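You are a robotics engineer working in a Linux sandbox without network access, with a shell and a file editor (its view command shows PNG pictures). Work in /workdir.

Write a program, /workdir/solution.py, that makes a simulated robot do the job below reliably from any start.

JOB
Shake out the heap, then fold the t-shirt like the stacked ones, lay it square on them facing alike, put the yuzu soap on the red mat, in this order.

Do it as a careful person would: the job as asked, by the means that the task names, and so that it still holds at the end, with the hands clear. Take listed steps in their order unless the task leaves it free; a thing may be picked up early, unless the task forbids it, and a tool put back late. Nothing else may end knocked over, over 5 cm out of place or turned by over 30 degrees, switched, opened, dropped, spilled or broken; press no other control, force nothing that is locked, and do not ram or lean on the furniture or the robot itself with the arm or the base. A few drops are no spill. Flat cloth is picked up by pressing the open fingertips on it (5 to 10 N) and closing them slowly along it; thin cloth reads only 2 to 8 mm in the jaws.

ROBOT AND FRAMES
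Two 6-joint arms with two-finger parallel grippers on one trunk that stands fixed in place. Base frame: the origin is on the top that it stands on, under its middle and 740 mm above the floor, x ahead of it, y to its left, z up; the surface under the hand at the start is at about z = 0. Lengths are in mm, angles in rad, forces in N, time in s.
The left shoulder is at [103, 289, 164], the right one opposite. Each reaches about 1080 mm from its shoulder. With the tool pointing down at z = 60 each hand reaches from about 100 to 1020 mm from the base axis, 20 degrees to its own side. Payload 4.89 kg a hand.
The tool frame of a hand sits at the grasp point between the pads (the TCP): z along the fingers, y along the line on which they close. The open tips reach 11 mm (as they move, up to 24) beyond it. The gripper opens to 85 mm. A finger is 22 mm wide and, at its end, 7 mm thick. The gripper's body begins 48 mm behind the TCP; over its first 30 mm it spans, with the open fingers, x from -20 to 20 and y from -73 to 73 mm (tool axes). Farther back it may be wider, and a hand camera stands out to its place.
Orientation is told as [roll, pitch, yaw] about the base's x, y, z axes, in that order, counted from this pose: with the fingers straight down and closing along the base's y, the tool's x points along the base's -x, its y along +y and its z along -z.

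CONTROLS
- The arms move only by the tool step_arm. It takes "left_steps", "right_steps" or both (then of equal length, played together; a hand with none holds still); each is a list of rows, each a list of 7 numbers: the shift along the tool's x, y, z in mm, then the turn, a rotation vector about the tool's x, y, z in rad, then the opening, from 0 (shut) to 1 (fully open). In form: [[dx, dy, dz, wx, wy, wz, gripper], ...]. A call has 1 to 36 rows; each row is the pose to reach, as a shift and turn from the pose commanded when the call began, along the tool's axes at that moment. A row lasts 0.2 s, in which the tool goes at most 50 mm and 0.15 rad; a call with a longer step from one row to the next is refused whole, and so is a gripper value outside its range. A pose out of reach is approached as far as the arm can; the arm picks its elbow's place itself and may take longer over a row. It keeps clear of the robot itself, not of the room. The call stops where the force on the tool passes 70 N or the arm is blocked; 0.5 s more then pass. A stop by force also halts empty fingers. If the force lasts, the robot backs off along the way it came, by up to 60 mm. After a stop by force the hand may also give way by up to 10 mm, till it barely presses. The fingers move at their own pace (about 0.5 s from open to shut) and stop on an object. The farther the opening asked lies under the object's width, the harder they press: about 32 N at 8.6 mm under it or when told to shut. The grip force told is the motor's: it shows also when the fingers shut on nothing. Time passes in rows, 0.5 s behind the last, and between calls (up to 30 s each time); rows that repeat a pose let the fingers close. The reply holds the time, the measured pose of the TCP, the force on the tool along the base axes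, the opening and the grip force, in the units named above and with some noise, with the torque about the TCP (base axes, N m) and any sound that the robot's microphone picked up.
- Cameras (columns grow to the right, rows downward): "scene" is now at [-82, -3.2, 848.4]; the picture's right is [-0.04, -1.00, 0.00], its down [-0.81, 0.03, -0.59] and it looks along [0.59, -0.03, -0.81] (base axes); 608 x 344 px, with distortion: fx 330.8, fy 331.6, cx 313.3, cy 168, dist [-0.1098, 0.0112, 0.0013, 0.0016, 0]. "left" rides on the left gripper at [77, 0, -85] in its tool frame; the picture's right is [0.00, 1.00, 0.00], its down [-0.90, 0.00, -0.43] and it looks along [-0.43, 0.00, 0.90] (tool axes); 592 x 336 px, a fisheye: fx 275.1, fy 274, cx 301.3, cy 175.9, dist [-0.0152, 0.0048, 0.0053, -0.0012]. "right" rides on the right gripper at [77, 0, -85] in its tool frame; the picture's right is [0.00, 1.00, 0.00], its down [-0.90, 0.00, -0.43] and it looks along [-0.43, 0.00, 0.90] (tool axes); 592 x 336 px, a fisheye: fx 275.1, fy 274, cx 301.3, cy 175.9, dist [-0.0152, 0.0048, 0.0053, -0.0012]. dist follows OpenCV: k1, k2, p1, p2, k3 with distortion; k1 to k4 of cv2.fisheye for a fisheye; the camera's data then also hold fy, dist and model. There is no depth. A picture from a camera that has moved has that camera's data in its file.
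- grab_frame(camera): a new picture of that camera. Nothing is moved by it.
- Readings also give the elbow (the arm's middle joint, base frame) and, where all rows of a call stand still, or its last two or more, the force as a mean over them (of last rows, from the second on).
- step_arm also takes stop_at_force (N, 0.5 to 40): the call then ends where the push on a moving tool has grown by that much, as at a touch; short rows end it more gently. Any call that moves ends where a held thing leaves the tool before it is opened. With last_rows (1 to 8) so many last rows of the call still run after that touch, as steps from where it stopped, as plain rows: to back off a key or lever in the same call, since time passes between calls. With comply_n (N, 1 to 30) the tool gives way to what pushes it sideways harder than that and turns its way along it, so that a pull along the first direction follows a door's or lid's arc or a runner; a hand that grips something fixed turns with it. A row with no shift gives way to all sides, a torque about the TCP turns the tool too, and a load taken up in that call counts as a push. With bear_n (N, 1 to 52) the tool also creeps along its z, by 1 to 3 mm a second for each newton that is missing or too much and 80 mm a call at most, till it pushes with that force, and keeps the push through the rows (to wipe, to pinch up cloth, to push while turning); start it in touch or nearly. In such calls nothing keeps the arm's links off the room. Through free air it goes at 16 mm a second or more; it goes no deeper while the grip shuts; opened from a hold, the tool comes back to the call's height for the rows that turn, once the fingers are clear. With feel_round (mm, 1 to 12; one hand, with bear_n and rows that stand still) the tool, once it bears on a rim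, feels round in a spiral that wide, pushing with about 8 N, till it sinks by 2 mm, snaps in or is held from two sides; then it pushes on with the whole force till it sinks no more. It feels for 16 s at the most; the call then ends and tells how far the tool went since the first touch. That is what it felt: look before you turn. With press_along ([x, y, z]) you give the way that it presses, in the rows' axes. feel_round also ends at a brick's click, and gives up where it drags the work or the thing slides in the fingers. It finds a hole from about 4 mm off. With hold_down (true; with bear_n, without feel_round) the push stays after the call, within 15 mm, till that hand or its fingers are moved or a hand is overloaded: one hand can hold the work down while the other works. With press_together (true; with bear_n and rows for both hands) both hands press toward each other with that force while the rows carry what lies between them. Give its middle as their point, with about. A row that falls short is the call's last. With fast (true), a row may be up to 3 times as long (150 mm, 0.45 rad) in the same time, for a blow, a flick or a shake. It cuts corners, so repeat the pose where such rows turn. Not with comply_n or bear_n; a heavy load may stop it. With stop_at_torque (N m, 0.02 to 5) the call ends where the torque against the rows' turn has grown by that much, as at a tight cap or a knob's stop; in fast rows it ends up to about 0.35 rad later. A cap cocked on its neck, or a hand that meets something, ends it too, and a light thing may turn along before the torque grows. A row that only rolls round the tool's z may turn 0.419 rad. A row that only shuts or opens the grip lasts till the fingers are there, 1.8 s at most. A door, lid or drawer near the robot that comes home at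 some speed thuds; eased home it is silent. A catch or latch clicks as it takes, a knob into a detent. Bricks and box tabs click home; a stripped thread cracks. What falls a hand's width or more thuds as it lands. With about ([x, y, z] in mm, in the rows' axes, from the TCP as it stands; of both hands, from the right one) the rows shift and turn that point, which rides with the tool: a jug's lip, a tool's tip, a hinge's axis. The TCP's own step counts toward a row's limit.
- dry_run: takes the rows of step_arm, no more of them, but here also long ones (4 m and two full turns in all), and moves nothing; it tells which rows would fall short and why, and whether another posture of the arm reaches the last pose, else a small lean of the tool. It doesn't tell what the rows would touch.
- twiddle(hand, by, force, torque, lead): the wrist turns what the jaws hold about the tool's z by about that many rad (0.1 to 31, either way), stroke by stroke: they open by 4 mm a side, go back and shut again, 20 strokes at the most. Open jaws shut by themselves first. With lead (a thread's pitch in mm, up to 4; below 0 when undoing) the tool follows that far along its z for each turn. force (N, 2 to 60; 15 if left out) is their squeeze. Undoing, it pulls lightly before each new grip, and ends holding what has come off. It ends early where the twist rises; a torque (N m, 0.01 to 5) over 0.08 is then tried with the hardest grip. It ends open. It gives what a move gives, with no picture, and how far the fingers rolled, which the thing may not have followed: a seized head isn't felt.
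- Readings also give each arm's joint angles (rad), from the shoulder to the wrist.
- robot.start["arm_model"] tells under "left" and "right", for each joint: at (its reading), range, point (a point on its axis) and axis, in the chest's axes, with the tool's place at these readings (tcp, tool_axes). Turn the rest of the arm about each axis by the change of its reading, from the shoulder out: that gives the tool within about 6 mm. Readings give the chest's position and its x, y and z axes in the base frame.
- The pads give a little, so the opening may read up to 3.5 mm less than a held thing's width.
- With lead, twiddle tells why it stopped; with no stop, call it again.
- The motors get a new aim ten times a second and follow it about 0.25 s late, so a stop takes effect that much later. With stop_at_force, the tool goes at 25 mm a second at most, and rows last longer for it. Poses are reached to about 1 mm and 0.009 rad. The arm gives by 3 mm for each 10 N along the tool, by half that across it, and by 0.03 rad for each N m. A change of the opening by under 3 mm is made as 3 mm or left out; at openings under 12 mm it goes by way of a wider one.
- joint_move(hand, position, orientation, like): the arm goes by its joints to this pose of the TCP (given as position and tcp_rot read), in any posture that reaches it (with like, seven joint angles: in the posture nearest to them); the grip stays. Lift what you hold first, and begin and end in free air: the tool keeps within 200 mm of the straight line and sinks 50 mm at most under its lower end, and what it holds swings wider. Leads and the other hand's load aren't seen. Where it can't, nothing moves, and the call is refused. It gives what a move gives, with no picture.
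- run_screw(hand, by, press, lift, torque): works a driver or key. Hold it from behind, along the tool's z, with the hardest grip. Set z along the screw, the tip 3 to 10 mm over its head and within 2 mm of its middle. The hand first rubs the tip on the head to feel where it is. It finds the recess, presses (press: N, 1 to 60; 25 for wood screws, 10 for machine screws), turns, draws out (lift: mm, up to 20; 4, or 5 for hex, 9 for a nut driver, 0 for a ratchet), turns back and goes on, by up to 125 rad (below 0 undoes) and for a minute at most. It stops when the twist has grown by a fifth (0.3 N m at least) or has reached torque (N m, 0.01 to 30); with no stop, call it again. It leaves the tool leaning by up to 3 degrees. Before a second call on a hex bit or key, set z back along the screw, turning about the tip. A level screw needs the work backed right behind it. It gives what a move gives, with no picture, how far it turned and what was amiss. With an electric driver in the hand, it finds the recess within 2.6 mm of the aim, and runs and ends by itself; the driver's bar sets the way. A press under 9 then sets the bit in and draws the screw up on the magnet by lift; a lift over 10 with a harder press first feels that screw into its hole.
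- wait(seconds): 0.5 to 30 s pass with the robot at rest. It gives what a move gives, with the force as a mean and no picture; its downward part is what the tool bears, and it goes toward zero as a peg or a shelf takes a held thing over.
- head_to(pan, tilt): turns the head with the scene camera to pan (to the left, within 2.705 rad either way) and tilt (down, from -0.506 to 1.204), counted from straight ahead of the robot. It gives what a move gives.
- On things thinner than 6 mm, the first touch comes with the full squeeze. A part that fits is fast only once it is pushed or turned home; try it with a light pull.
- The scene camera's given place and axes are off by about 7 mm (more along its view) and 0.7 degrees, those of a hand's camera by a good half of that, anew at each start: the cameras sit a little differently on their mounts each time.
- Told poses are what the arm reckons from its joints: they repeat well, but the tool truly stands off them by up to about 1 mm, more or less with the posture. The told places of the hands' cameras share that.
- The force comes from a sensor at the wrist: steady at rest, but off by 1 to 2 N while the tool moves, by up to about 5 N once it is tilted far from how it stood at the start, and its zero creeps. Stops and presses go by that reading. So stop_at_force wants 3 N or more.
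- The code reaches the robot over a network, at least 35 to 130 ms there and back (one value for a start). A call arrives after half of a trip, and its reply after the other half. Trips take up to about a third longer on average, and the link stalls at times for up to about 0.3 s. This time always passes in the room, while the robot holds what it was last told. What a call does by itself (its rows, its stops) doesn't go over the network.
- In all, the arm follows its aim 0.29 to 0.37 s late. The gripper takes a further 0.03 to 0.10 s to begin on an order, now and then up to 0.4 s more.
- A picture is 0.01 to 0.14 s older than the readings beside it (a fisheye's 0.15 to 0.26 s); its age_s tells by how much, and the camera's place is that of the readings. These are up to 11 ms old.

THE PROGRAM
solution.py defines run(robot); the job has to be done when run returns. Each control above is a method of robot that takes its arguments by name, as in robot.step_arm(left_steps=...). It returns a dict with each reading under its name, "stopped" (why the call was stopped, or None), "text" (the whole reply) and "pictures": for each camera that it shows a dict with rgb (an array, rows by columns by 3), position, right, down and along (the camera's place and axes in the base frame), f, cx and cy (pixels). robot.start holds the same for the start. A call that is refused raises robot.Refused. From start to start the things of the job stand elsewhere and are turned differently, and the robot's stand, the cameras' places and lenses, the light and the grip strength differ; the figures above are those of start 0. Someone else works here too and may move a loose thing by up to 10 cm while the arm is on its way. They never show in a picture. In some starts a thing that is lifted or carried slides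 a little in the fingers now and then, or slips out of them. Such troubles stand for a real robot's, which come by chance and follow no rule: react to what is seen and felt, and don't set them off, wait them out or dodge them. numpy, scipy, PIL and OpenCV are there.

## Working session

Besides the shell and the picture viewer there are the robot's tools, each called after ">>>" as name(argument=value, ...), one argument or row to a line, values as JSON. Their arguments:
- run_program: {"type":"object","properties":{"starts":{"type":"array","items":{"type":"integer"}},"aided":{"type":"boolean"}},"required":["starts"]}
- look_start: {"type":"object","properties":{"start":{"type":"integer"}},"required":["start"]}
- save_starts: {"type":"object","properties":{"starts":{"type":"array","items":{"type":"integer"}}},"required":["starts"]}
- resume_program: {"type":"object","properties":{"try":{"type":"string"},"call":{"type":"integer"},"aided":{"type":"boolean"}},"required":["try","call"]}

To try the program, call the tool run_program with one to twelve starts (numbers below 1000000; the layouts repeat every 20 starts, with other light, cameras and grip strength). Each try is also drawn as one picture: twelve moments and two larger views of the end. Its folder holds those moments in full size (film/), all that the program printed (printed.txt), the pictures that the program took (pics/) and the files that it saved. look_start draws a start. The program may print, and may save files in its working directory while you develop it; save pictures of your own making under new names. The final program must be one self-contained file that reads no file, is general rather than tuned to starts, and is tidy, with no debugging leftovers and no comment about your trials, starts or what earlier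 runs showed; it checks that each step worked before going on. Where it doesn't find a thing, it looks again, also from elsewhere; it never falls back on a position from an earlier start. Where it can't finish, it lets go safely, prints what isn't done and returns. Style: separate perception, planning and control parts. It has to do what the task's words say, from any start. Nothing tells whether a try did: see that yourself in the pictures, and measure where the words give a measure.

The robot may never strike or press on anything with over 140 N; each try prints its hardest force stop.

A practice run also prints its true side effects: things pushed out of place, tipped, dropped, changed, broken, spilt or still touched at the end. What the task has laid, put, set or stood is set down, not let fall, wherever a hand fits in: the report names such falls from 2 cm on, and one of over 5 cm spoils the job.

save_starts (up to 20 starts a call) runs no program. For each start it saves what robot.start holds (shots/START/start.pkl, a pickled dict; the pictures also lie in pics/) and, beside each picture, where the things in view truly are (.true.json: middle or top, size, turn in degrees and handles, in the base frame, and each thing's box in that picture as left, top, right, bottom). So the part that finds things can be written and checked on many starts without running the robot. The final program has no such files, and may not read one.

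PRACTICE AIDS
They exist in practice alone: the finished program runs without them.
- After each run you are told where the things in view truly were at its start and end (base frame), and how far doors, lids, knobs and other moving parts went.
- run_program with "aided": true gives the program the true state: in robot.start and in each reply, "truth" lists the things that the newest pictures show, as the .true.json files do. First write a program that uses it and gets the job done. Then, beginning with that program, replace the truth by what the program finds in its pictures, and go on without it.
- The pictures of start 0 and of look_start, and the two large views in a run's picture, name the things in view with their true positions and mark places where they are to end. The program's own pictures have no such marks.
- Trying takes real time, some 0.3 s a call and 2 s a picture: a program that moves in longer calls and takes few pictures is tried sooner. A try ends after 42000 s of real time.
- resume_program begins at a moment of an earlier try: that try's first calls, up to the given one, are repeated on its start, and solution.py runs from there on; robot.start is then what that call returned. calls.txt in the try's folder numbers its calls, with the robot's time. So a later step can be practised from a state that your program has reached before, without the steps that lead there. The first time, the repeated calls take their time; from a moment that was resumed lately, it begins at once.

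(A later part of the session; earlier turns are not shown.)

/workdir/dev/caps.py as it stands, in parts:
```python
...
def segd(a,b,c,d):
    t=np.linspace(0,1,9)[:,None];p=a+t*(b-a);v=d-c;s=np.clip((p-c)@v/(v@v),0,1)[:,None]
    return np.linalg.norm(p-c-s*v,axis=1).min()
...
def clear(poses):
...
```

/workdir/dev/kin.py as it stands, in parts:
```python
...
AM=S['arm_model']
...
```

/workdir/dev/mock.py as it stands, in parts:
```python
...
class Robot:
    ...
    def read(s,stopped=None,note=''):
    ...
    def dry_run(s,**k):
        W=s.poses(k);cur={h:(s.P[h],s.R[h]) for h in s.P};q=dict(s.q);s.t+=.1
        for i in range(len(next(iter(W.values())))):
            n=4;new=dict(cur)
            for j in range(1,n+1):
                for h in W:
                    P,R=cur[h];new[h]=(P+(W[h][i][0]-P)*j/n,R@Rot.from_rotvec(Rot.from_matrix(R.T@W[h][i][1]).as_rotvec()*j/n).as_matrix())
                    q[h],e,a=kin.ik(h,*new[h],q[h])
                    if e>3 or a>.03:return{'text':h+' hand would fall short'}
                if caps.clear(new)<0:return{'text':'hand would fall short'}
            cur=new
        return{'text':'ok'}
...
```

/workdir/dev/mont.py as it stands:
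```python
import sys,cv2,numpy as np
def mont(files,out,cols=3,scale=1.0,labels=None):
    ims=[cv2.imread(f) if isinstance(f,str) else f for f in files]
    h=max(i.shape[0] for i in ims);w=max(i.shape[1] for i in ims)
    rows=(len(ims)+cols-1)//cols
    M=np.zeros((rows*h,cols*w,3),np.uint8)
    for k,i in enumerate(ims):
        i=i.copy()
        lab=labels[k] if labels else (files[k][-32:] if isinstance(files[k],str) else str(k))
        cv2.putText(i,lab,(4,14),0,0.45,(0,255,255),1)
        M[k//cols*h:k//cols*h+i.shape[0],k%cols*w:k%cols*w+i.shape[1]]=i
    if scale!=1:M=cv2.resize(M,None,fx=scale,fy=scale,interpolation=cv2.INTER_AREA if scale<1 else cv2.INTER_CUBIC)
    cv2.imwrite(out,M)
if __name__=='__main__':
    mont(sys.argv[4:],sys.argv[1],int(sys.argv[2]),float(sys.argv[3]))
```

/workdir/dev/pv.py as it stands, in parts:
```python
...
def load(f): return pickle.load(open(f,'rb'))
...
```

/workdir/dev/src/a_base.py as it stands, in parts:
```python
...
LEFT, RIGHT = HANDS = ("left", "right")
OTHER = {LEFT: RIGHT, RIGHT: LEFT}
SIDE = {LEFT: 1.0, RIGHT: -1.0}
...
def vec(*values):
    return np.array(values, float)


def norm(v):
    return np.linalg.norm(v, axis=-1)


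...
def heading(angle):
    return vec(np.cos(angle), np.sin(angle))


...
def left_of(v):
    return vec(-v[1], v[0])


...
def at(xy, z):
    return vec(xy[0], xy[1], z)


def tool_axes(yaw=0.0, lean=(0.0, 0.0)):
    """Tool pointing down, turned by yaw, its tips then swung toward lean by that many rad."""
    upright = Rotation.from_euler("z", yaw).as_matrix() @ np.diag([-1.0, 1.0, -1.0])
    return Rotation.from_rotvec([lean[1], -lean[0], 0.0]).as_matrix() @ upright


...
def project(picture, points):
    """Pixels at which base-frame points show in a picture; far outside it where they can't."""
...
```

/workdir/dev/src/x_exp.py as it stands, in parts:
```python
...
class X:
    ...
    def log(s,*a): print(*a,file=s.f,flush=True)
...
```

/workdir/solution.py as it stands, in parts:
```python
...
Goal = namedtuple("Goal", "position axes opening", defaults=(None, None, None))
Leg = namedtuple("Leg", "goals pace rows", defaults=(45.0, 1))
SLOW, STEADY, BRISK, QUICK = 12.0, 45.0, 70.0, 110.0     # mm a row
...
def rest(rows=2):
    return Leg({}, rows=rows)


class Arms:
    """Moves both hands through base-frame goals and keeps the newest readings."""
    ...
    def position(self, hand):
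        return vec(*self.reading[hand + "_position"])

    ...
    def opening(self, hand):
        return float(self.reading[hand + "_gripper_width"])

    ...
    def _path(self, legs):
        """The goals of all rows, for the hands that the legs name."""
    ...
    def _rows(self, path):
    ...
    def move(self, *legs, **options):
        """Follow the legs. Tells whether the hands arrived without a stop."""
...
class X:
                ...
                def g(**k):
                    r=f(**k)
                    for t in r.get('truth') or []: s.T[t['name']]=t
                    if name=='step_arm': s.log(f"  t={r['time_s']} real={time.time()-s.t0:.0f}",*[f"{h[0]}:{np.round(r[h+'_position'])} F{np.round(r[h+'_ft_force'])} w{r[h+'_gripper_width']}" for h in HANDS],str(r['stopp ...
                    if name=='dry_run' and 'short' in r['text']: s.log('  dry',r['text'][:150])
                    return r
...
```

View /workdir/dev/a.png

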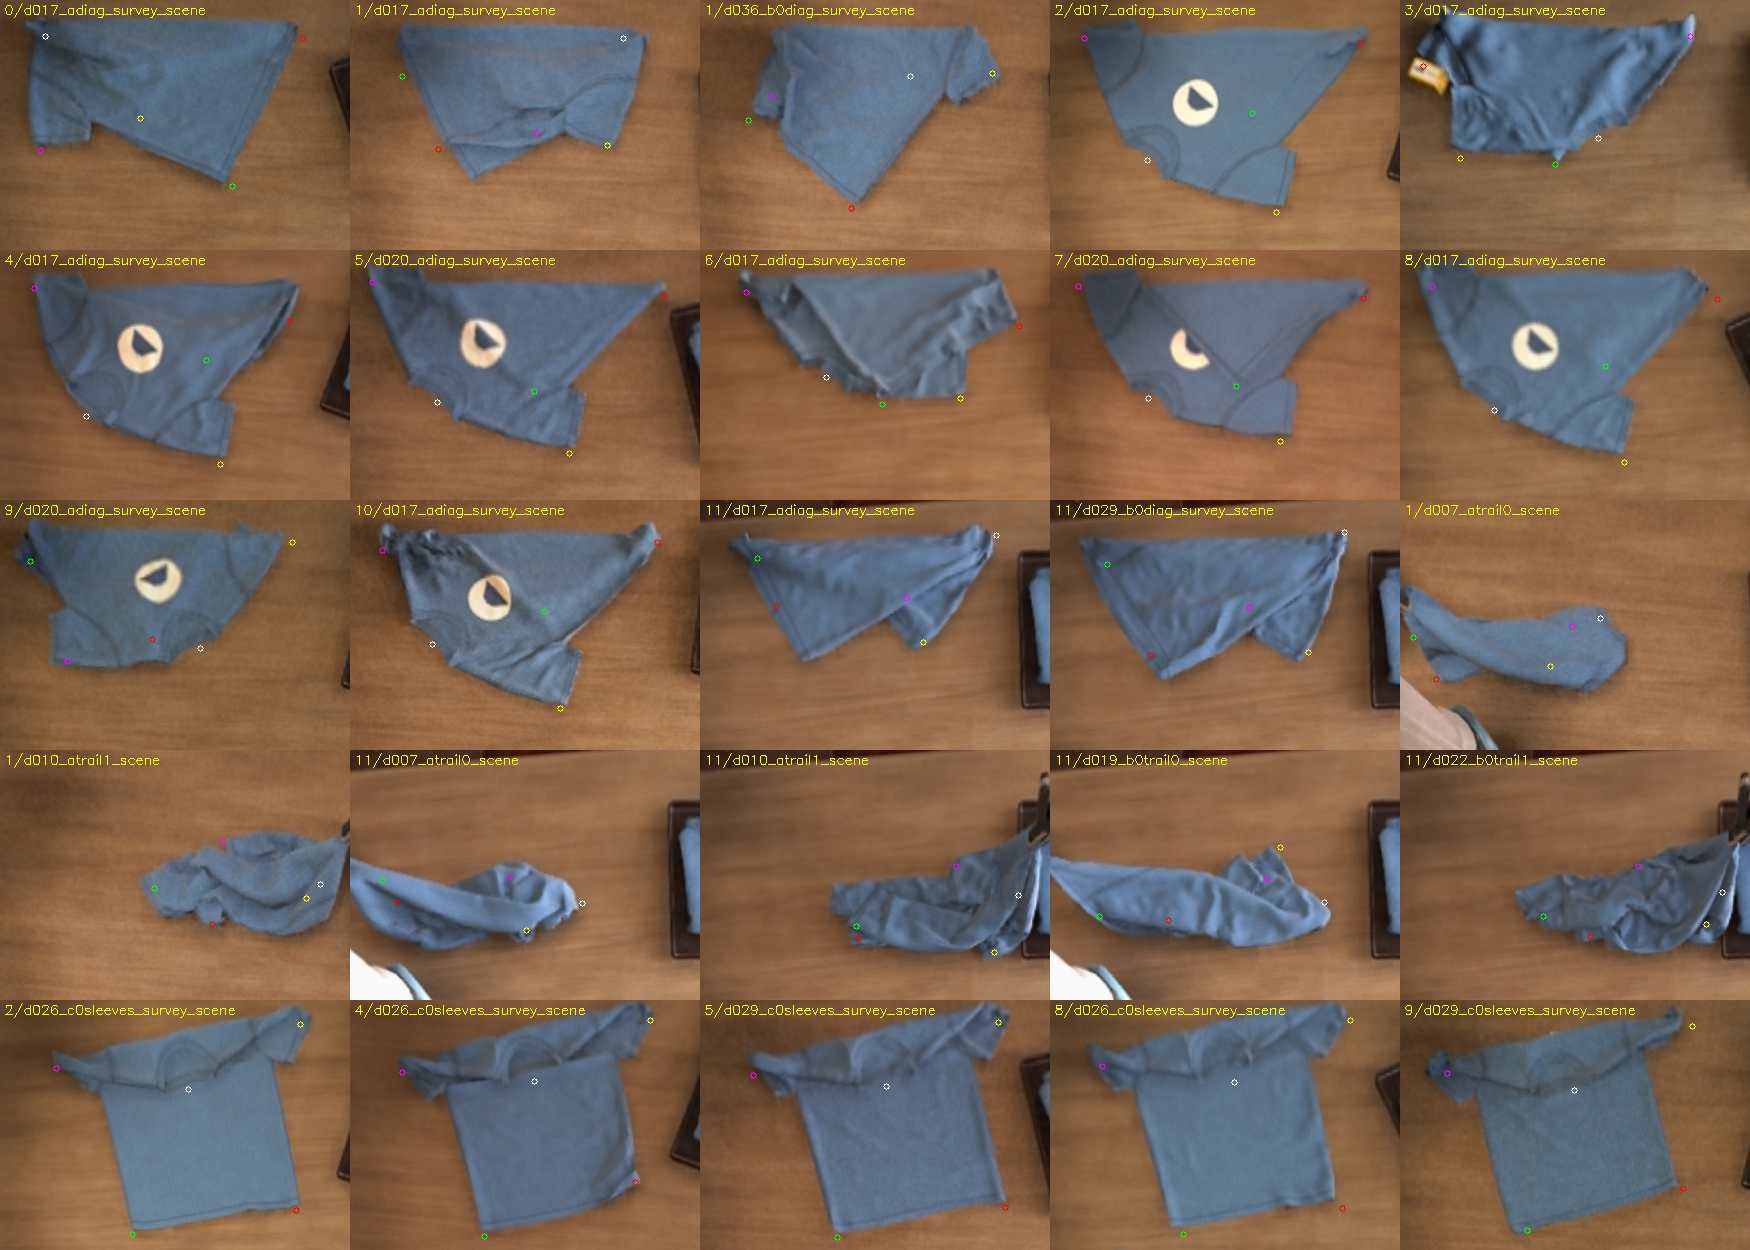

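```bash
cd /workdir/dev
python3 - <<'P'
import numpy as np,pickle,caps
exec(open('src/a_base.py').read())
rng=np.random.default_rng(0);Q=[]
def pose(p,yaw,lean): return (np.array(p,float),yaw,np.array(lean,float))
def cl(q): return caps.clear({h:(v[0],tool_axes(v[1],v[2])) for h,v in q.items()})
PARK={LEFT:pose((400,450,420),0,(0,0)),RIGHT:pose((400,-450,420),0,(0,0))}
def add(kind,n,gen,lo=-45,hi=35):
    k=0
    for i in range(n*60):
        q=gen();c=cl(q)
        if lo<c<hi: Q.append((kind,q,c));k+=1
        if k==n:break
    print(kind,k)
U=rng.uniform
def near():
    h=HANDS[rng.integers(2)];s=SIDE[h];r=U(200,330);a=U(-1.3,.2)*s
    return {**PARK,h:pose((60+r*np.cos(a),420*s+r*np.sin(a),rng.choice([25,25,80,300])),rng.choice([0,1.57,-1.57])+U(-.3,.3),U(-.3,.3,2)*rng.integers(2))}
add('near',130,near,-70,45)
def far():
    h=HANDS[rng.integers(2)];s=SIDE[h];r=U(820,1000);a=U(-1.1,-.5)*s
    return {**PARK,OTHER[h]:pose((420,-620*s,300),0,(0,0)),h:pose((60+r*np.cos(a),420*s+r*np.sin(a),rng.choice([25,80,300])),rng.choice([0,1.57,-1.57]),U(-.6,.6,2)*rng.integers(2))}
add('far',60,far,-300,45)
def pair():
    c=vec(U(200,700),U(-380,200));w=U(120,200);a=U(-.5,.5);n=heading(a+np.pi/2);y=rng.choice([0,1.57,-1.57]);z=rng.choice([25,80,300]);l=U(0,.8)*rng.integers(2);f=U(-.6,.3)*rng.integers(2)
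    return {h:pose(at(c+n*SIDE[h]*w/2,z),a+y*SIDE[h],-n*SIDE[h]*l+heading(a)*f) for h in HANDS}
add('pair',240,pair)
def inline():
    y=U(-150,380);a=U(-.4,.4);c=vec(U(420,520),y);d=U(280,380)*rng.choice([-1,1])*heading(a);l=U(-.5,.5)*rng.integers(2)
    return {h:pose(at(c+d*SIDE[h]/2,rng.choice([25,25,110])),a+rng.choice([0,0,0,3.1*-SIDE[h]]),(0,l)) for h in HANDS}
add('inline',200,inline)
def high():
    x=U(120,260);c=U(60,180);z=U(400,540);l=U(.1,1.)
    return {h:pose((x,c+SIDE[h]*160,z),rng.choice([0,-1.57*SIDE[h]]),(-l,0)) for h in HANDS}
add('high',70,high)
L=[(k,{h:(v[0].round(1).tolist(),round(float(v[1]),3),v[2].round(3).tolist()) for h,v in q.items()}) for k,q,c in Q]
src=''.join(open('src/'+f+'.py').read() for f in('a_base','c_control'))+f'''
Q={L!r}
import pickle
def run(robot):
    A=Arms(robot);out=[]
    A.move(Leg({{LEFT:Goal(vec(420,330,380),tool_axes(),30.),RIGHT:Goal(vec(420,-250,380),tool_axes(),30.)}},BRISK),rest(2))
    for k,q in Q:
        a={{h:Goal(vec(*v[0]),tool_axes(v[1],v[2])) for h,v in q.items()}}
        mid={{h:Goal(g.position*.8+.2*A.aim[h].position,tool_axes(q[h][1]/2,q[h][2])) for h,g in a.items()}}
        path=A._path([Leg(mid,1e6),Leg(a,1e6)])
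        try: t=robot.dry_run(**A._rows(path))['text']
        except robot.Refused as e: t='REF '+str(e)
        out.append((k,q,t))
    pickle.dump(out,open('reach.pkl','wb'))
    A.move(Leg({{h:Goal(A.position(h)+vec(0,0,10),opening=0.) for h in HANDS}}),rest(6))
    print([(A.opening(h),A.reading[h+'_grip_force']) for h in HANDS])
'''
open('../solution.py','w').write(src)
P
```

```text
near 130
far 60
pair 240
inline 200
high 1
```

>>> run_program(
  starts=[0],
  aided=true,
)

```text
start 0: the program ran to its end; ended at 28 s after 633 calls; force stops 0; side effects: none; picture: runs/006_start0/film.png
truly, at the start (base frame, mm): blue t-shirt middle [463.0, 106.0, 37.0], its own corners (two of the hem, then the upper outer ends) [[469.0, 179.0, 3.0], [484.0, 94.0, 20.0], [361.0, 94.0, 1.0], [541.0, 158.0, 1.0]], the middle of its top edge [412.0, 15.0, 3.0], 16% lying open; yuzu soap middle [684.0, 380.0, 12.0], turned -116.0 degrees; red mat top [531.0, -524.0, 6.0], turned -71.0 degrees
truly, at the end (base frame, mm): blue t-shirt middle [463.0, 106.0, 37.0], its own corners (two of the hem, then the upper outer ends) [[469.0, 179.0, 3.0], [484.0, 94.0, 20.0], [361.0, 94.0, 1.0], [541.0, 158.0, 1.0]], the middle of its top edge [412.0, 15.0, 3.0], 16% lying open; yuzu soap middle [684.0, 380.0, 12.0], turned -116.0 degrees; red mat top [531.0, -524.0, 6.0], turned -71.0 degrees; folded blue t-shirt middle [465.0, -356.0, 36.0], turned -70.0 degrees; folded blue t-shirt middle [478.0, -357.0, 15.0], turned -72.0 degrees; black guest tray middle [491.0, -408.0, 10.0], turned -71.0 degrees
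[(0.0, 25.6), (0.0, 26.0)]
```

```bash
cd /workdir/dev; cat > t.py <<'P'
import numpy as np,pickle,caps,re,collections
exec(open('src/a_base.py').read())
R=pickle.load(open('../runs/006_start0/reach.pkl','rb'))
print(collections.Counter(re.sub(r'[0-9.]+','N',t)[:230] for k,q,t in R).most_common(9))
for kind in('near','far','pair','inline'):
    rows=[]
    for k,q,t in R:
        if k!=kind:continue
        c=caps.clear({h:(np.array(v[0]),tool_axes(v[1],v[2])) for h,v in q.items()});rows.append((c,'fall short' not in t))
    rows=np.array(rows)
    print(kind,[f"{lo}:{int(rows[(rows[:,0]>=lo)&(rows[:,0]<lo+10),1].sum())}/{((rows[:,0]>=lo)&(rows[:,0]<lo+10)).sum()}" for lo in [-200]+list(range(-70,50,10))])
P
python3 t.py
```

```text
[('every row is in reach', 441), ("left hand would fall short: row N (row N: the arm would meet the robot's body; short by N mm and N rad; no clear posture reaches the last pose from here; it does with the tool turned by [-N, N, N] rad about the base axes)", 17), ("right hand would fall short: row N (row N: the arm would meet the robot's body; short by N mm and N rad; no clear posture reaches the last pose from here; it does with the tool turned by [-N, N, N] rad about the base axes)", 17), ('right hand would fall short: row N (row N: joint N at its end (N is at the shoulder); short by N mm and N rad; another posture of the arm reaches the last pose)', 17), ('left hand would fall short: row N (row N: the arm would meet the other arm; short by N mm and N rad; another posture of the arm reaches the last pose)\nright hand would fall short: row N (row N: the arm would meet the other arm; sh', 16), ('left hand would fall short: row N (row N: joint N at its end (N is at the shoulder); short by N mm and N rad; another posture of the arm reaches the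 last pose)', 12), ("left hand would fall short: row N (row N: the arm would meet the robot's body; short by N mm and N rad; no clear posture reaches the last pose from here; it does with the tool turned by [-N, N, -N] rad about the base axes)", 8), ("right hand would fall short: row N (row N: the arm would meet the robot's body; short by N mm and N rad; no clear posture reaches the last pose from here; it does with the tool turned by [-N, -N, N] rad about the base axes)", 8), ('right hand would fall short: row N, N (row N: joint N at its end (N is at the shoulder); short by N mm and N rad; no clear posture reaches the last pose from here)', 8)]
near ['-200:0/0', '-70:0/0', '-60:0/0', '-50:0/0', '-40:0/0', '-30:1/1', '-20:1/3', '-10:1/19', '0:0/17', '10:10/26', '20:16/18', '30:23/24', '40:22/22']
far ['-200:1/37', '-70:0/0', '-60:0/0', '-50:0/0', '-40:0/0', '-30:0/0', '-20:1/1', '-10:6/6', '0:4/4', '10:2/2', '20:6/6', '30:3/3', '40:1/1']
pair ['-200:0/0', '-70:0/0', '-60:0/0', '-50:13/13', '-40:20/22', '-30:38/43', '-20:31/31', '-10:29/36', '0:21/30', '10:21/26', '20:19/19', '30:19/20', '40:0/0']
inline ['-200:0/0', '-70:0/0', '-60:0/0', '-50:0/0', '-40:1/3', '-30:0/1', '-20:1/5', '-10:14/37', '0:17/25', '10:34/52', '20:44/53', '30:20/24', '40:0/0']
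```

```bash
cd /workdir/dev; cat > t.py <<'P'
import numpy as np,pickle,caps,re,collections
exec(open('src/a_base.py').read())
R=pickle.load(open('../runs/006_start0/reach.pkl','rb'))
def why(t):
    if 'fall short' not in t: return 'ok'
    m=re.search(r'(left|right) hand would fall short: row ([0-9, ]+) \(row \d: ([^;]*);',t); return m[1][0]+m[2].replace(' ','')+':'+m[3].replace('the arm would meet the ','').replace(' at its end (1 is at the shoulder)','').replace("robot's ",'')[:12]
def W(h,v):
    w=np.array(v[0])-242*tool_axes(v[1],v[2])[:,2]; return norm(w[:2]-(60,420*SIDE[h])),w[2]
rows=[]
for k,q,t in R:
    if k=='near':
        h=LEFT if q[LEFT][0][2]!=420 else RIGHT; rows.append((*W(h,q[h]),why(t)))
for z in((0,290),(290,400),(400,700)): print(z,' '.join(f"{r:.0f}{'+' if w=='ok' else '-' if 'body' in w else w}" for r,zz,w in sorted(rows) if z[0]<zz<z[1] and r>240))
rows=[]
for k,q,t in R:
    if k=='far':
        h=LEFT if q[LEFT][0][0]!=420 else RIGHT; rows.append((*W(h,q[h]),why(t)))
for z in((0,290),(290,400),(400,700)): print(z,' '.join(f"{r:.0f}{'+' if w=='ok' else '-'}" for r,zz,w in sorted(rows) if z[0]<zz<z[1]))
for k,q,t in R:
    if k=='pair' and why(t)!='ok' and min(W(h,q[h])[0] for h in HANDS)>285:
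        print(why(t),int(norm(np.array(q[LEFT][0])-q[RIGHT][0])),[(np.round(v[0]).astype(int).tolist(),round(v[1],1),np.round(v[2],1).tolist()) for v in q.values()])
print(sorted(int(norm(np.array(q[LEFT][0])-q[RIGHT][0])) for k,q,t in R if k=='pair' and why(t)=='ok' and norm(q[LEFT][2])<.1)[:30])
print(collections.Counter((why(t),q[LEFT][0][0]>q[RIGHT][0][0],abs(q[LEFT][1])>2 or abs(q[RIGHT][1])>2) for k,q,t in R if k=='inline'))
P
python3 t.py
```

```text
(0, 290) 240+ 242- 242- 242- 243- 243+ 243- 244- 246- 247- 248- 248+ 249+ 249+ 249+ 249+ 250+ 250+ 251+ 252+ 254+ 255+ 255+ 256+ 257+ 258- 259+ 260+ 260+ 261+ 262+ 262+ 262+ 263+ 263+ 264+ 265+ 266+ 270+ 270+ 270+ 271+ 271+ 271+ 272+ 272+ 273+ 273+ 273+ 274+ 275+ 275+ 275+ 277+ 277+ 277+ 277+ 277+ 278+ 278+ 278+ 283+ 286+ 287+ 287+
(290, 400) 244+ 247+ 252+ 262+
(400, 700) 244+
(0, 290) 861+ 865+ 873+ 877+ 882+ 893+ 898+ 902+ 913+ 930- 931- 937- 992- 1000- 1044- 1080- 1093-
(290, 400) 859+ 865+ 870+ 874+ 879+ 891+ 892+ 894+ 895+ 902+ 916- 920- 926- 930- 931- 948- 955- 976- 1052-
(400, 700) 801+ 802+ 816+ 829+ 837+ 867- 873- 884- 885- 885- 890- 920- 938- 943- 947- 959- 959- 967- 984- 986- 986- 987- 992- 999-
l2:other arm 144 [([230, -269, 80], -1.3, [-0.2, -0.7]), ([274, -407, 80], 1.9, [-0.5, 0.5])]
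[120, 120, 121, 122, 122, 122, 122, 123, 123, 124, 124, 125, 125, 125, 125, 126, 126, 126, 126, 127, 128, 129, 130, 130, 131, 132, 132, 132, 135, 136]
Counter({('ok', True, False): 44, ('ok', False, False): 42, ('ok', True, True): 23, ('ok', False, True): 22, ('r2:joint 6', False, True): 13, ('l2:joint 6', True, True): 11, ('l2:other arm', True, False): 8, ('l2:other arm', True, True): 7, ('l2:body', False, True): 7, ('l2:body', False, False): 6, ('l2:joint 6', False, True): 5, ('r2:joint 6', True, True): 4, ('r2:other arm', True, True): 4, ('r2:other arm', True, False): 2, ('l2:other arm', False, False): 1, ('r2:other arm', False, False): 1})
```

```bash
cd /workdir/dev; python3 - <<'P'
import kin
print(kin.AM['left']['range'],kin.AM['right']['range'])
P
python3 pv.py a.png 4 0.8 plan:60:-720:860:660:2.5 '005_start*/*heap_scene'; python3 pv.py b.png 4 0.6 '005_start[0-7]/*stack_right'
```

```text
[[-2.96706, 2.96706], [-1.65806, 1.95477], [0.0, 0.0], [0.03491, 2.86234], [-1.15192, 4.76475], [-2.96706, 2.96706], [-3.05433, 3.05433]] [[-2.96706, 2.96706], [-1.65806, 1.95477], [0.0, 0.0], [0.03491, 2.86234], [-1.15192, 4.76475], [-2.96706, 2.96706], [-3.05433, 3.05433]]
```

View /workdir/dev/a.png

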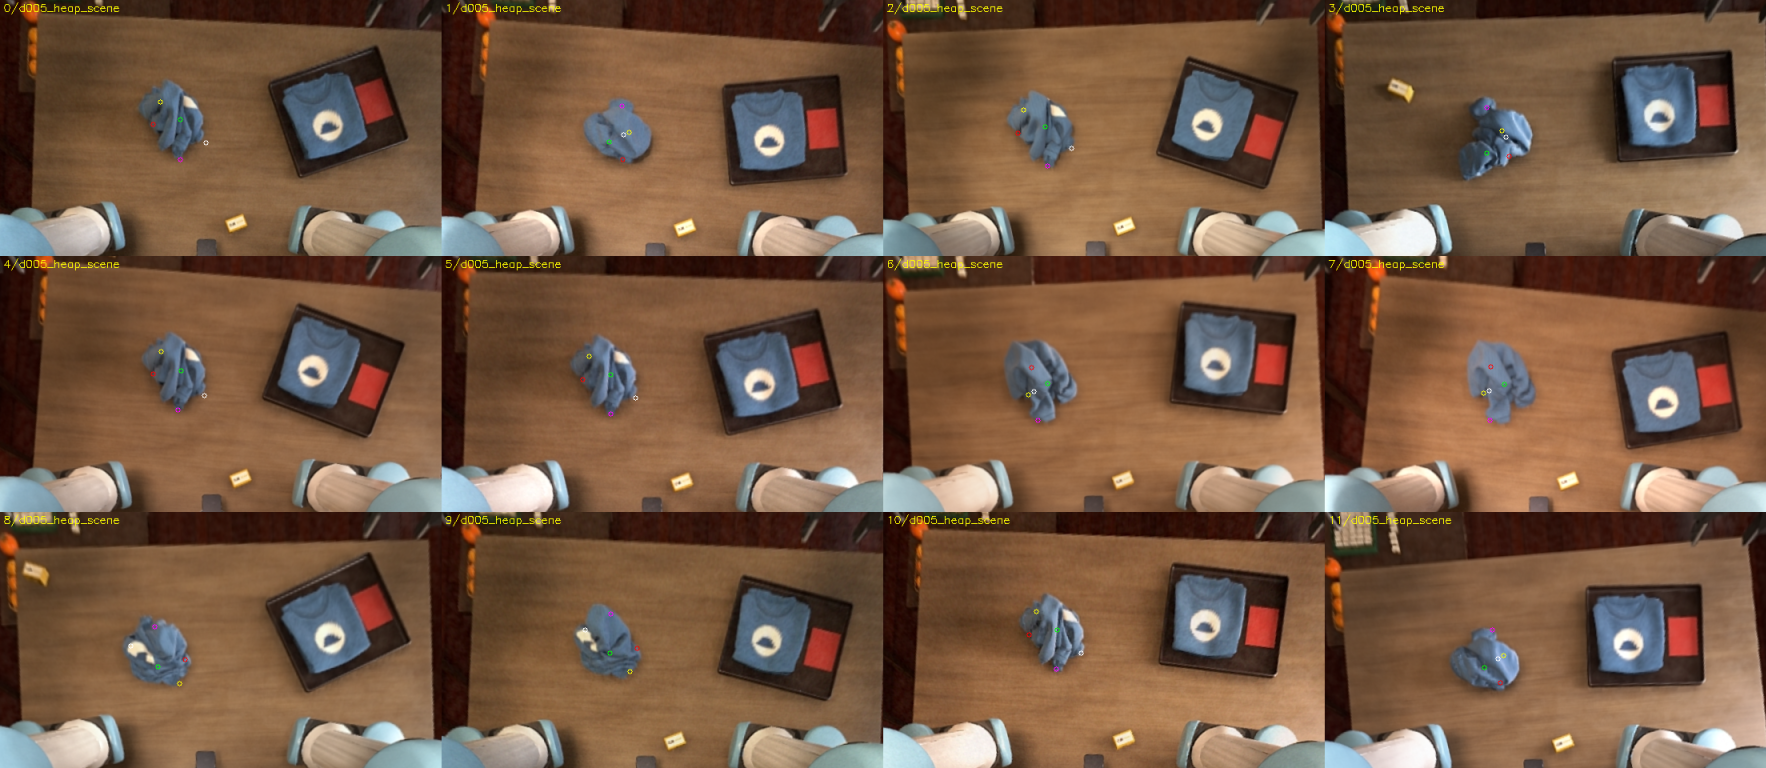

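View /workdir/dev/b.png

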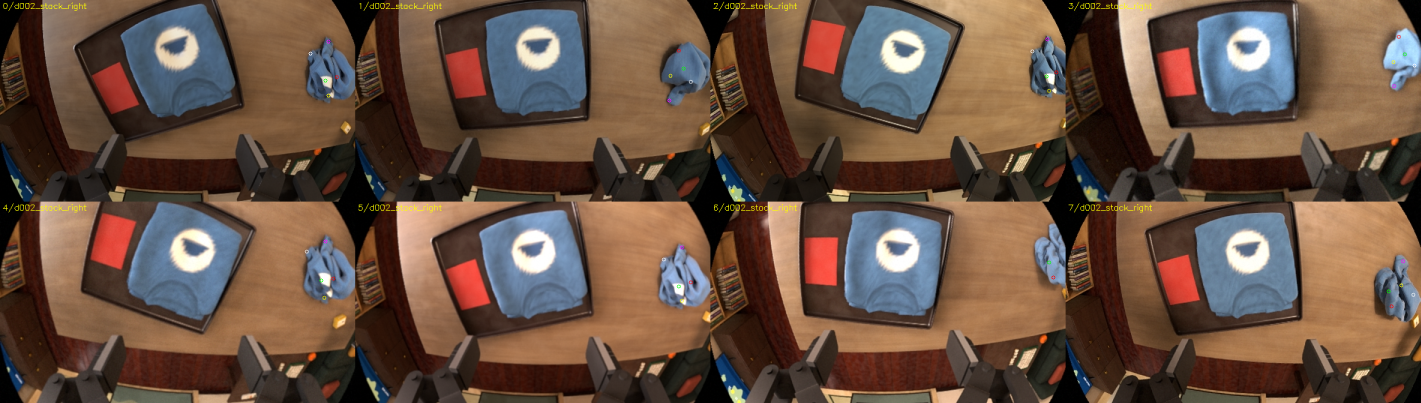

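```bash
cd /workdir/dev; cat > t.py <<'P'
from pv import *
import collections
D=collections.defaultdict(list)
for n in range(12):
  for pat in('*heap_scene','*stack_right','*soap_left'):
    d=load(glob.glob(f'../runs/005_start{n}/{pat}.pkl')[0]);p=d['pic'];T=d['truth']
    M=np.array(T['red mat']['top']);u=at(heading(np.radians(T['red mat']['yaw'])),0);a=at(left_of(u),0);S=M-178*u+[0,0,40]
    so=np.array(T['yuzu soap']['centre'])+[0,0,12];su=at(heading(np.radians(T['yuzu soap']['yaw'])),0);sa=at(left_of(su),0)
    r=np.random.default_rng(0).uniform(-1,1,(200,2))
    g=lambda c,U,A,x,y:c+r[:,:1]*x*U+r[:,1:]*y*A
    P={'wood':g(vec(450,-90,0),vec(1,0,0),vec(0,1,0),200,30),'wood2':g(vec(670,150,0),vec(1,0,0),vec(0,1,0),25,100),'mat':g(M,u,a,35,50),'tray':g(M+a*100,u,a,35,25),'stack':g(S+a*60,u,a,85,35),'print':g(S-a*35+u*36,u,a,4,8),
       'soap':g(so+su*26.5,su,sa,1,14),'label':g(so+sa*9,su,sa,18,2),'floor':g(vec(850,0,0),vec(1,0,0),vec(0,1,0),15,150)}
    if 'left' in pat: P['wood']=g(so-[70,0,24],vec(1,0,0),vec(0,1,0),25,80)
    F={}
    for k,X in P.items():
        uv=np.round(project(p,X)).astype(int);H,W=p['rgb'].shape[:2];ok=(uv[:,0]>=0)&(uv[:,0]<W)&(uv[:,1]>=0)&(uv[:,1]<(H if 'scene' in pat else 215))
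        if ok.sum()>100:
            c=np.median(p['rgb'][uv[ok,1],uv[ok,0]],0)+6.;F[k]=np.array([np.log(c[2]/c[0]),np.log(c[1]/c[0]),np.log(c.sum())])
    for k in F:
        if 'left' in pat and k not in('soap','label','wood'):continue
        if 'right' in pat and k in('soap','label','floor'):continue
        D[pat,k].append(F[k]-(F['wood'] if k!='wood' else 0))
for k,v in D.items(): print(k,len(v),np.round(np.min(v,0),2),np.round(np.max(v,0),2))
P
python3 t.py
```

```text
('*heap_scene', 'wood') 12 [-0.79 -0.37  5.69] [-0.61 -0.27  5.96]
('*heap_scene', 'wood2') 12 [-0.04 -0.03 -0.11] [ 0.01  0.01 -0.03]
('*heap_scene', 'mat') 12 [-0.6  -0.77 -0.25] [-0.51 -0.71  0.05]
('*heap_scene', 'tray') 12 [-0.02 -0.11 -1.21] [ 0.14 -0.02 -0.93]
('*heap_scene', 'stack') 12 [ 1.05  0.5  -0.17] [1.1  0.53 0.06]
('*heap_scene', 'print') 12 [0.46 0.22 0.  ] [1.12 0.55 0.82]
('*heap_scene', 'soap') 12 [-0.37 -0.08 -0.59] [0.58 0.37 0.76]
('*heap_scene', 'label') 12 [-0.51 -0.01  0.27] [0.57 0.33 0.84]
('*heap_scene', 'floor') 12 [-0.67 -0.61 -1.61] [-0.37 -0.41 -0.97]
('*stack_right', 'wood') 12 [-0.75 -0.36  5.73] [-0.58 -0.25  6.08]
('*stack_right', 'wood2') 8 [-0.05 -0.03 -0.12] [-0.   -0.01 -0.04]
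('*stack_right', 'mat') 12 [-0.63 -0.78 -0.18] [-0.52 -0.74  0.08]
('*stack_right', 'tray') 12 [-0.03 -0.11 -1.22] [ 0.16 -0.   -0.81]
('*stack_right', 'stack') 12 [ 1.06  0.52 -0.16] [ 1.13  0.55 -0.01]
('*stack_right', 'print') 12 [ 0.64  0.3  -0.06] [1.05 0.5  0.64]
('*soap_left', 'wood') 12 [-0.66 -0.31  5.81] [-0.45 -0.21  6.36]
('*soap_left', 'soap') 12 [-0.53 -0.02 -0.09] [0.52 0.31 0.59]
('*soap_left', 'label') 12 [0.17 0.12 0.25] [0.55 0.29 0.74]
```

```bash
cd /workdir/dev; cat > t.py <<'P'
from pv import *
for n in range(12):
    s=f"{n} {'bear' if n%2 else 'open'} "
    for f in sorted(glob.glob(f'../runs/005_start{n}/*held_right.pkl')):
        r=load(f)['reading'];tag=f.split('_')[-3]
        s+=tag[:5]+':'+'/'.join(f"{r[h+'_gripper_width']:.1f}({r[h+'_ft_force'][2]:.0f},{r[h+'_position'][2]:.0f})" for h in HANDS[tag=='packet':])+' '
    print(s)
P
python3 t.py; grep -A6 "MISSED" -B5 ../runs/005_start5/log.txt | cut -c1-150 | head -7;  python3 pv.py a.png 4 0.7 '005_start[48]/*half_held*' '005_start[1]/*side1_h*' '005_start4/*side1_h*' '005_start[2]/*half_held*' '005_start[28]/*half_over*'
```

```text
0 open c0hem:4.0(6,26)/3.6(7,26) c1sle:8.4(11,28)/3.2(8,28) c2hem:3.6(2,26)/3.6(9,26) side0:8.0(12,28)/3.2(7,26) side1:8.0(9,27)/2.8(8,26) half:2.4(3,26)/2.4(3,27) packe:4.0(4,28) 
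1 bear c1hem:3.1(8,27)/2.3(7,26) side0:6.0(7,29)/3.6(5,26) side1:4.7(7,29)/3.6(8,26) half:2.9(6,28)/3.1(7,26) packe:3.9(6,27) 
2 open c0sle:2.9(5,26)/2.9(10,26) c1hem:2.9(6,26)/2.3(8,26) side0:5.7(8,27)/2.3(8,26) side1:6.5(10,28)/3.1(8,26) half:2.3(2,26)/1.3(3,26) packe:3.6(4,28) 
3 bear c0hem:0.0(4,26)/8.1(7,28) c1hem:3.2(7,26)/14.8(6,36) c2sle:7.5(5,32)/2.9(8,28) 
4 open c0sle:2.9(7,27)/2.9(5,26) c1hem:4.3(3,27)/3.2(3,28) side0:3.6(5,26)/2.9(6,26) side1:5.8(10,28)/3.6(12,27) half:3.2(5,28)/4.0(2,27) packe:4.0(2,28) 
5 bear c0sle:3.2(7,26)/2.7(8,26) c1hem:2.4(6,26)/3.2(8,26) side0:4.9(8,29)/2.4(7,26) side1:6.5(8,27)/2.7(8,26) half:2.7(6,27)/1.9(7,27) packe:4.1(6,28) 
6 open c0hem:6.4(11,28)/4.3(5,26) c1sle:2.9(5,26)/8.1(9,28) c2hem:8.1(12,28)/2.3(6,26) c3hem:3.5(7,26)/5.2(8,27) side0:4.3(11,28)/4.9(4,26) side1:5.2(9,28)/5.5(10,27) half:2.3(6,28)/0.0(-0,26) packe:4.3(2,28) 
7 bear c0sle:2.8(8,26)/2.8(7,26) c1hem:6.4(7,26)/8.0(8,26) side0:6.9(8,28)/2.8(7,26) side1:6.9(6,26)/2.4(6,27) half:3.2(6,28)/2.4(8,26) packe:4.8(7,27) 
8 open c0sle:3.7(7,27)/2.4(8,26) c1hem:2.7(3,26)/2.4(4,26) side0:7.1(18,31)/2.4(7,26) side1:6.8(9,28)/2.7(9,26) half:2.4(5,27)/0.0(4,28) packe:0.0(-0,27) 
9 bear c0sle:3.1(7,26)/2.9(8,27) c1hem:3.1(20,26)/3.1(7,26) side0:3.6(6,28)/2.9(6,26) side1:6.5(8,27)/2.4(8,26) half:2.9(6,26)/2.9(8,27) packe:4.1(10,29) 
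10 open c0sle:2.6(11,29)/2.6(6,26) c1hem:5.1(4,27)/5.1(5,26) side0:6.7(13,28)/3.5(7,26) side1:3.5(7,27)/2.6(9,27) half:3.5(3,27)/1.6(3,26) packe:3.5(4,27) 
11 bear c1hem:6.9(8,26)/2.3(6,26) c2hem:3.9(8,29)/3.2(11,26) 
atrail0 open 0.25 [[442.0, 53.0, 2.0], [491.0, 194.0, 21.0], [420.0, 407.0, 117.0], [458.0, 127.0, 1.0]] [402.0, 200.0, 41.0]
  t=35.6 real=407 l:[432. 430. 138.] F[ 0. -1.  0.] w3.5 r:[461.  62. 110.] F[-0.  0.  1.] w44.3   []
  t=37.1 real=443 l:[432. 429. 138.] F[ 0. -1.  0.] w3.5 r:[457.  57.  26.] F[-0. -1.  5.] w44.8   []
  t=39.5 real=506 l:[432. 429. 138.] F[ 0. -1.  0.] w3.5 r:[448.  77.  28.] F[ 0. -2.  6.] w0.0   []
gap 369.41093649214014
MISSED
  t=48.4 real=710 l:[430. 430. 140.] F[ 0. -1. -1.] w3.5 r:[ 400. -148.  418.] F[-0.  0.  0.] w40.0   []
```

View /workdir/dev/a.png

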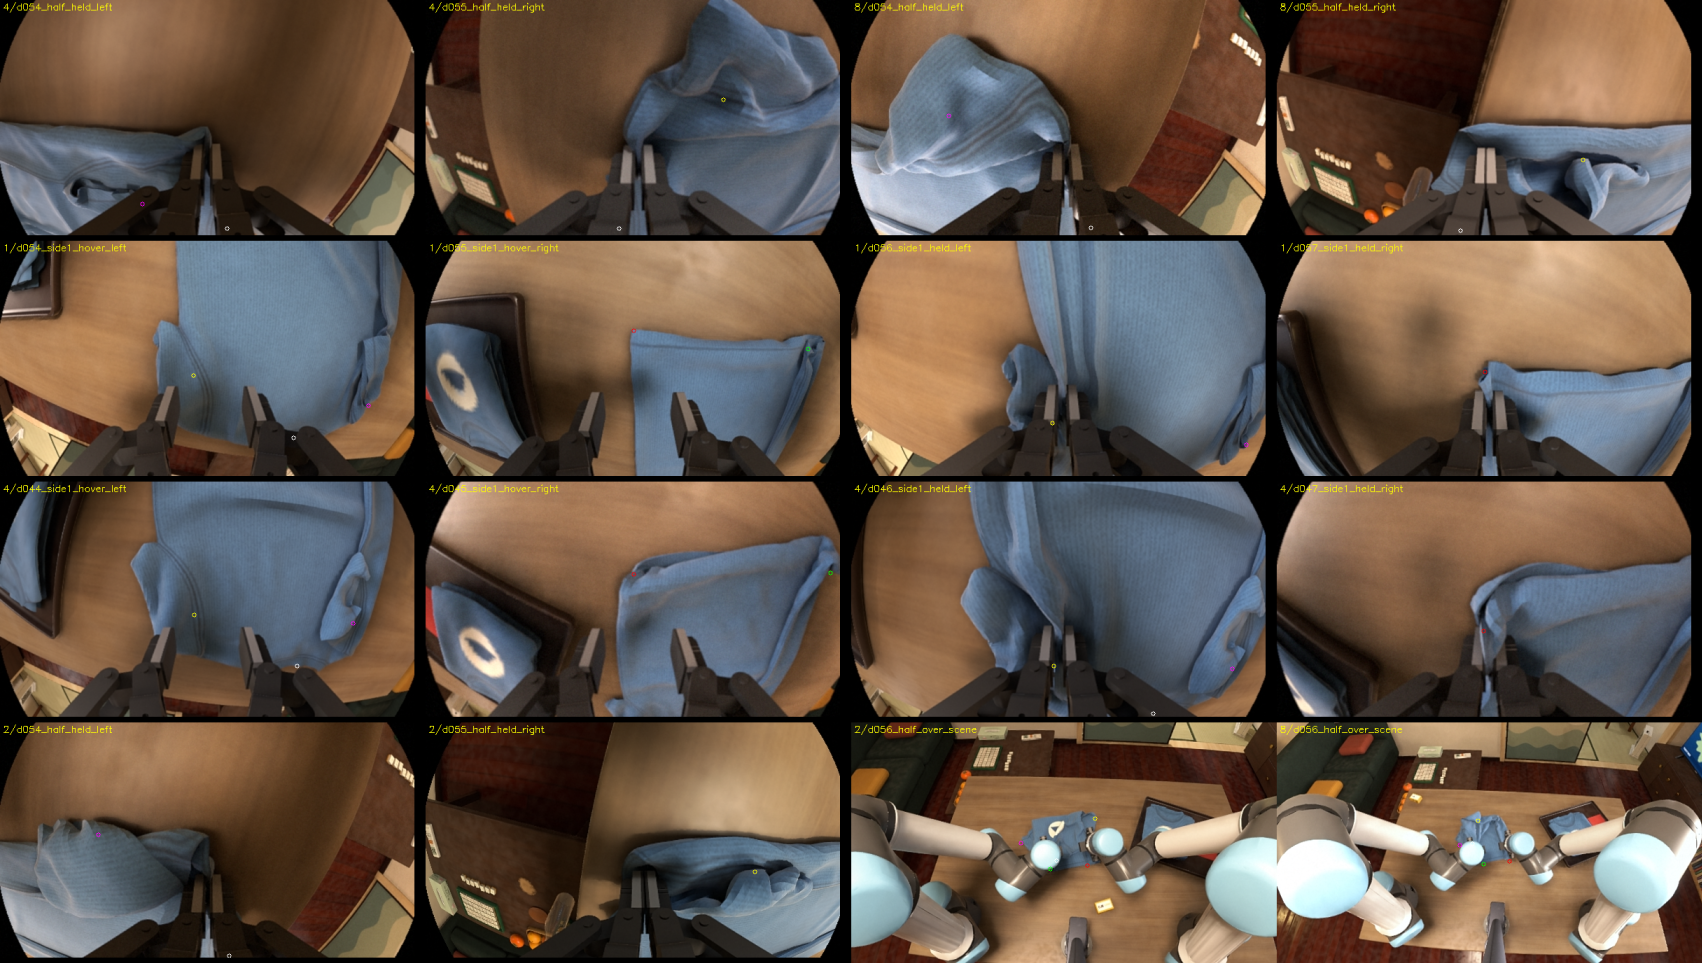

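```bash
cd /workdir/dev
cat > t.py <<'P'
import numpy as np,pickle,caps,re
exec(open('src/a_base.py').read())
R=pickle.load(open('../runs/006_start0/reach.pkl','rb'))
rows=[]
for k,q,t in R:
    if k not in('inline','pair') or ('fall short' in t and 'other arm' not in t):continue
    A={h:caps.aik(h,np.array(v[0]),tool_axes(v[1],v[2])) for h,v in q.items()}
    m=min((min(caps.segd(d[0],d[1],c[0],c[1]),caps.segd(c[0],c[1],d[0],d[1]))-c[2]-d[2],i,j) for i,c in enumerate(A['left']['caps']) for j,d in enumerate(A['right']['caps']))
    rows.append((k[0],m[1:],round(m[0]),'fall short' not in t))
import collections
D=collections.defaultdict(list)
for k,p,c,ok in rows: D[k,p].append((c,ok))
for k,v in sorted(D.items()): print(k,' '.join(f"{c}{'+' if ok else '!'}" for c,ok in sorted(v)[:22]))
P
python3 t.py
```

```text
('i', (1, 9)) 33+ 38+ 57+
('i', (2, 5)) -22! 12+ 47+
('i', (2, 6)) -39+ -33! -18! -17! -12! -12! -9! -8! -6! -4! -1! 0+ 0+ 1+ 2! 2+ 3! 9+ 9+ 9+ 10+ 13+
('i', (2, 7)) 2! 24+ 24+ 27+ 30+ 30+
('i', (3, 7)) 143+
('i', (4, 7)) -10! -4! -1! 32+ 37+
('i', (6, 2)) 13! 21+
('i', (6, 5)) 7! 10! 21! 22! 29+ 30+ 31+ 41+ 76+
('i', (6, 6)) 113+ 151+ 176+ 203+ 220+
('i', (6, 7)) 106+ 140+ 150+ 236+
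('i', (7, 2)) 31!
('i', (7, 3)) 81+ 85+ 89+ 91+ 95+ 98+ 106+ 110+ 114+ 116+ 119+ 120+ 121+ 134+ 142+ 153+ 159+ 182+ 187+ 202+
('i', (7, 6)) 110+ 118+ 121+ 125+ 130+ 132+ 133+ 142+ 153+ 171+ 173+ 207+ 208+ 213+ 229+
('i', (7, 9)) 139+ 143+ 151+ 168+ 168+ 170+ 177+ 180+ 207+ 214+ 230+
('i', (9, 6)) 131+ 163+ 174+
('i', (9, 7)) 227+
('i', (9, 9)) 77+ 83+ 88+ 135+ 135+ 138+ 139+ 143+ 165+
('p', (6, 6)) 21+ 28+ 57+ 70+ 93+
('p', (7, 1)) 3!
('p', (7, 6)) 62+ 101+
('p', (7, 7)) 38+ 66+ 69+ 88+
('p', (7, 9)) -24+ -21+ -21+ -21+
('p', (8, 1)) -2!
('p', (8, 2)) -30!
('p', (8, 8)) -20+ -18+ -18+ -18+ -18+ -16+ -15+ -15+ -14+ -14+ -13+ -12+ -11+ -11+ -9+ -9+ -7+ -7+ -7+ -7+ -5+ -4+
('p', (9, 1)) -22! -1! 5!
('p', (9, 7)) -22+
('p', (9, 9)) -44+ -44+ -43+ -43+ -43+ -42+ -41+ -41+ -41+ -41+ -41+ -41+ -40+ -39+ -38+ -38+ -38+ -38+ -38+ -37+ -37+ -37+
('p', (10, 10)) 92+ 96+ 137+ 164+
```

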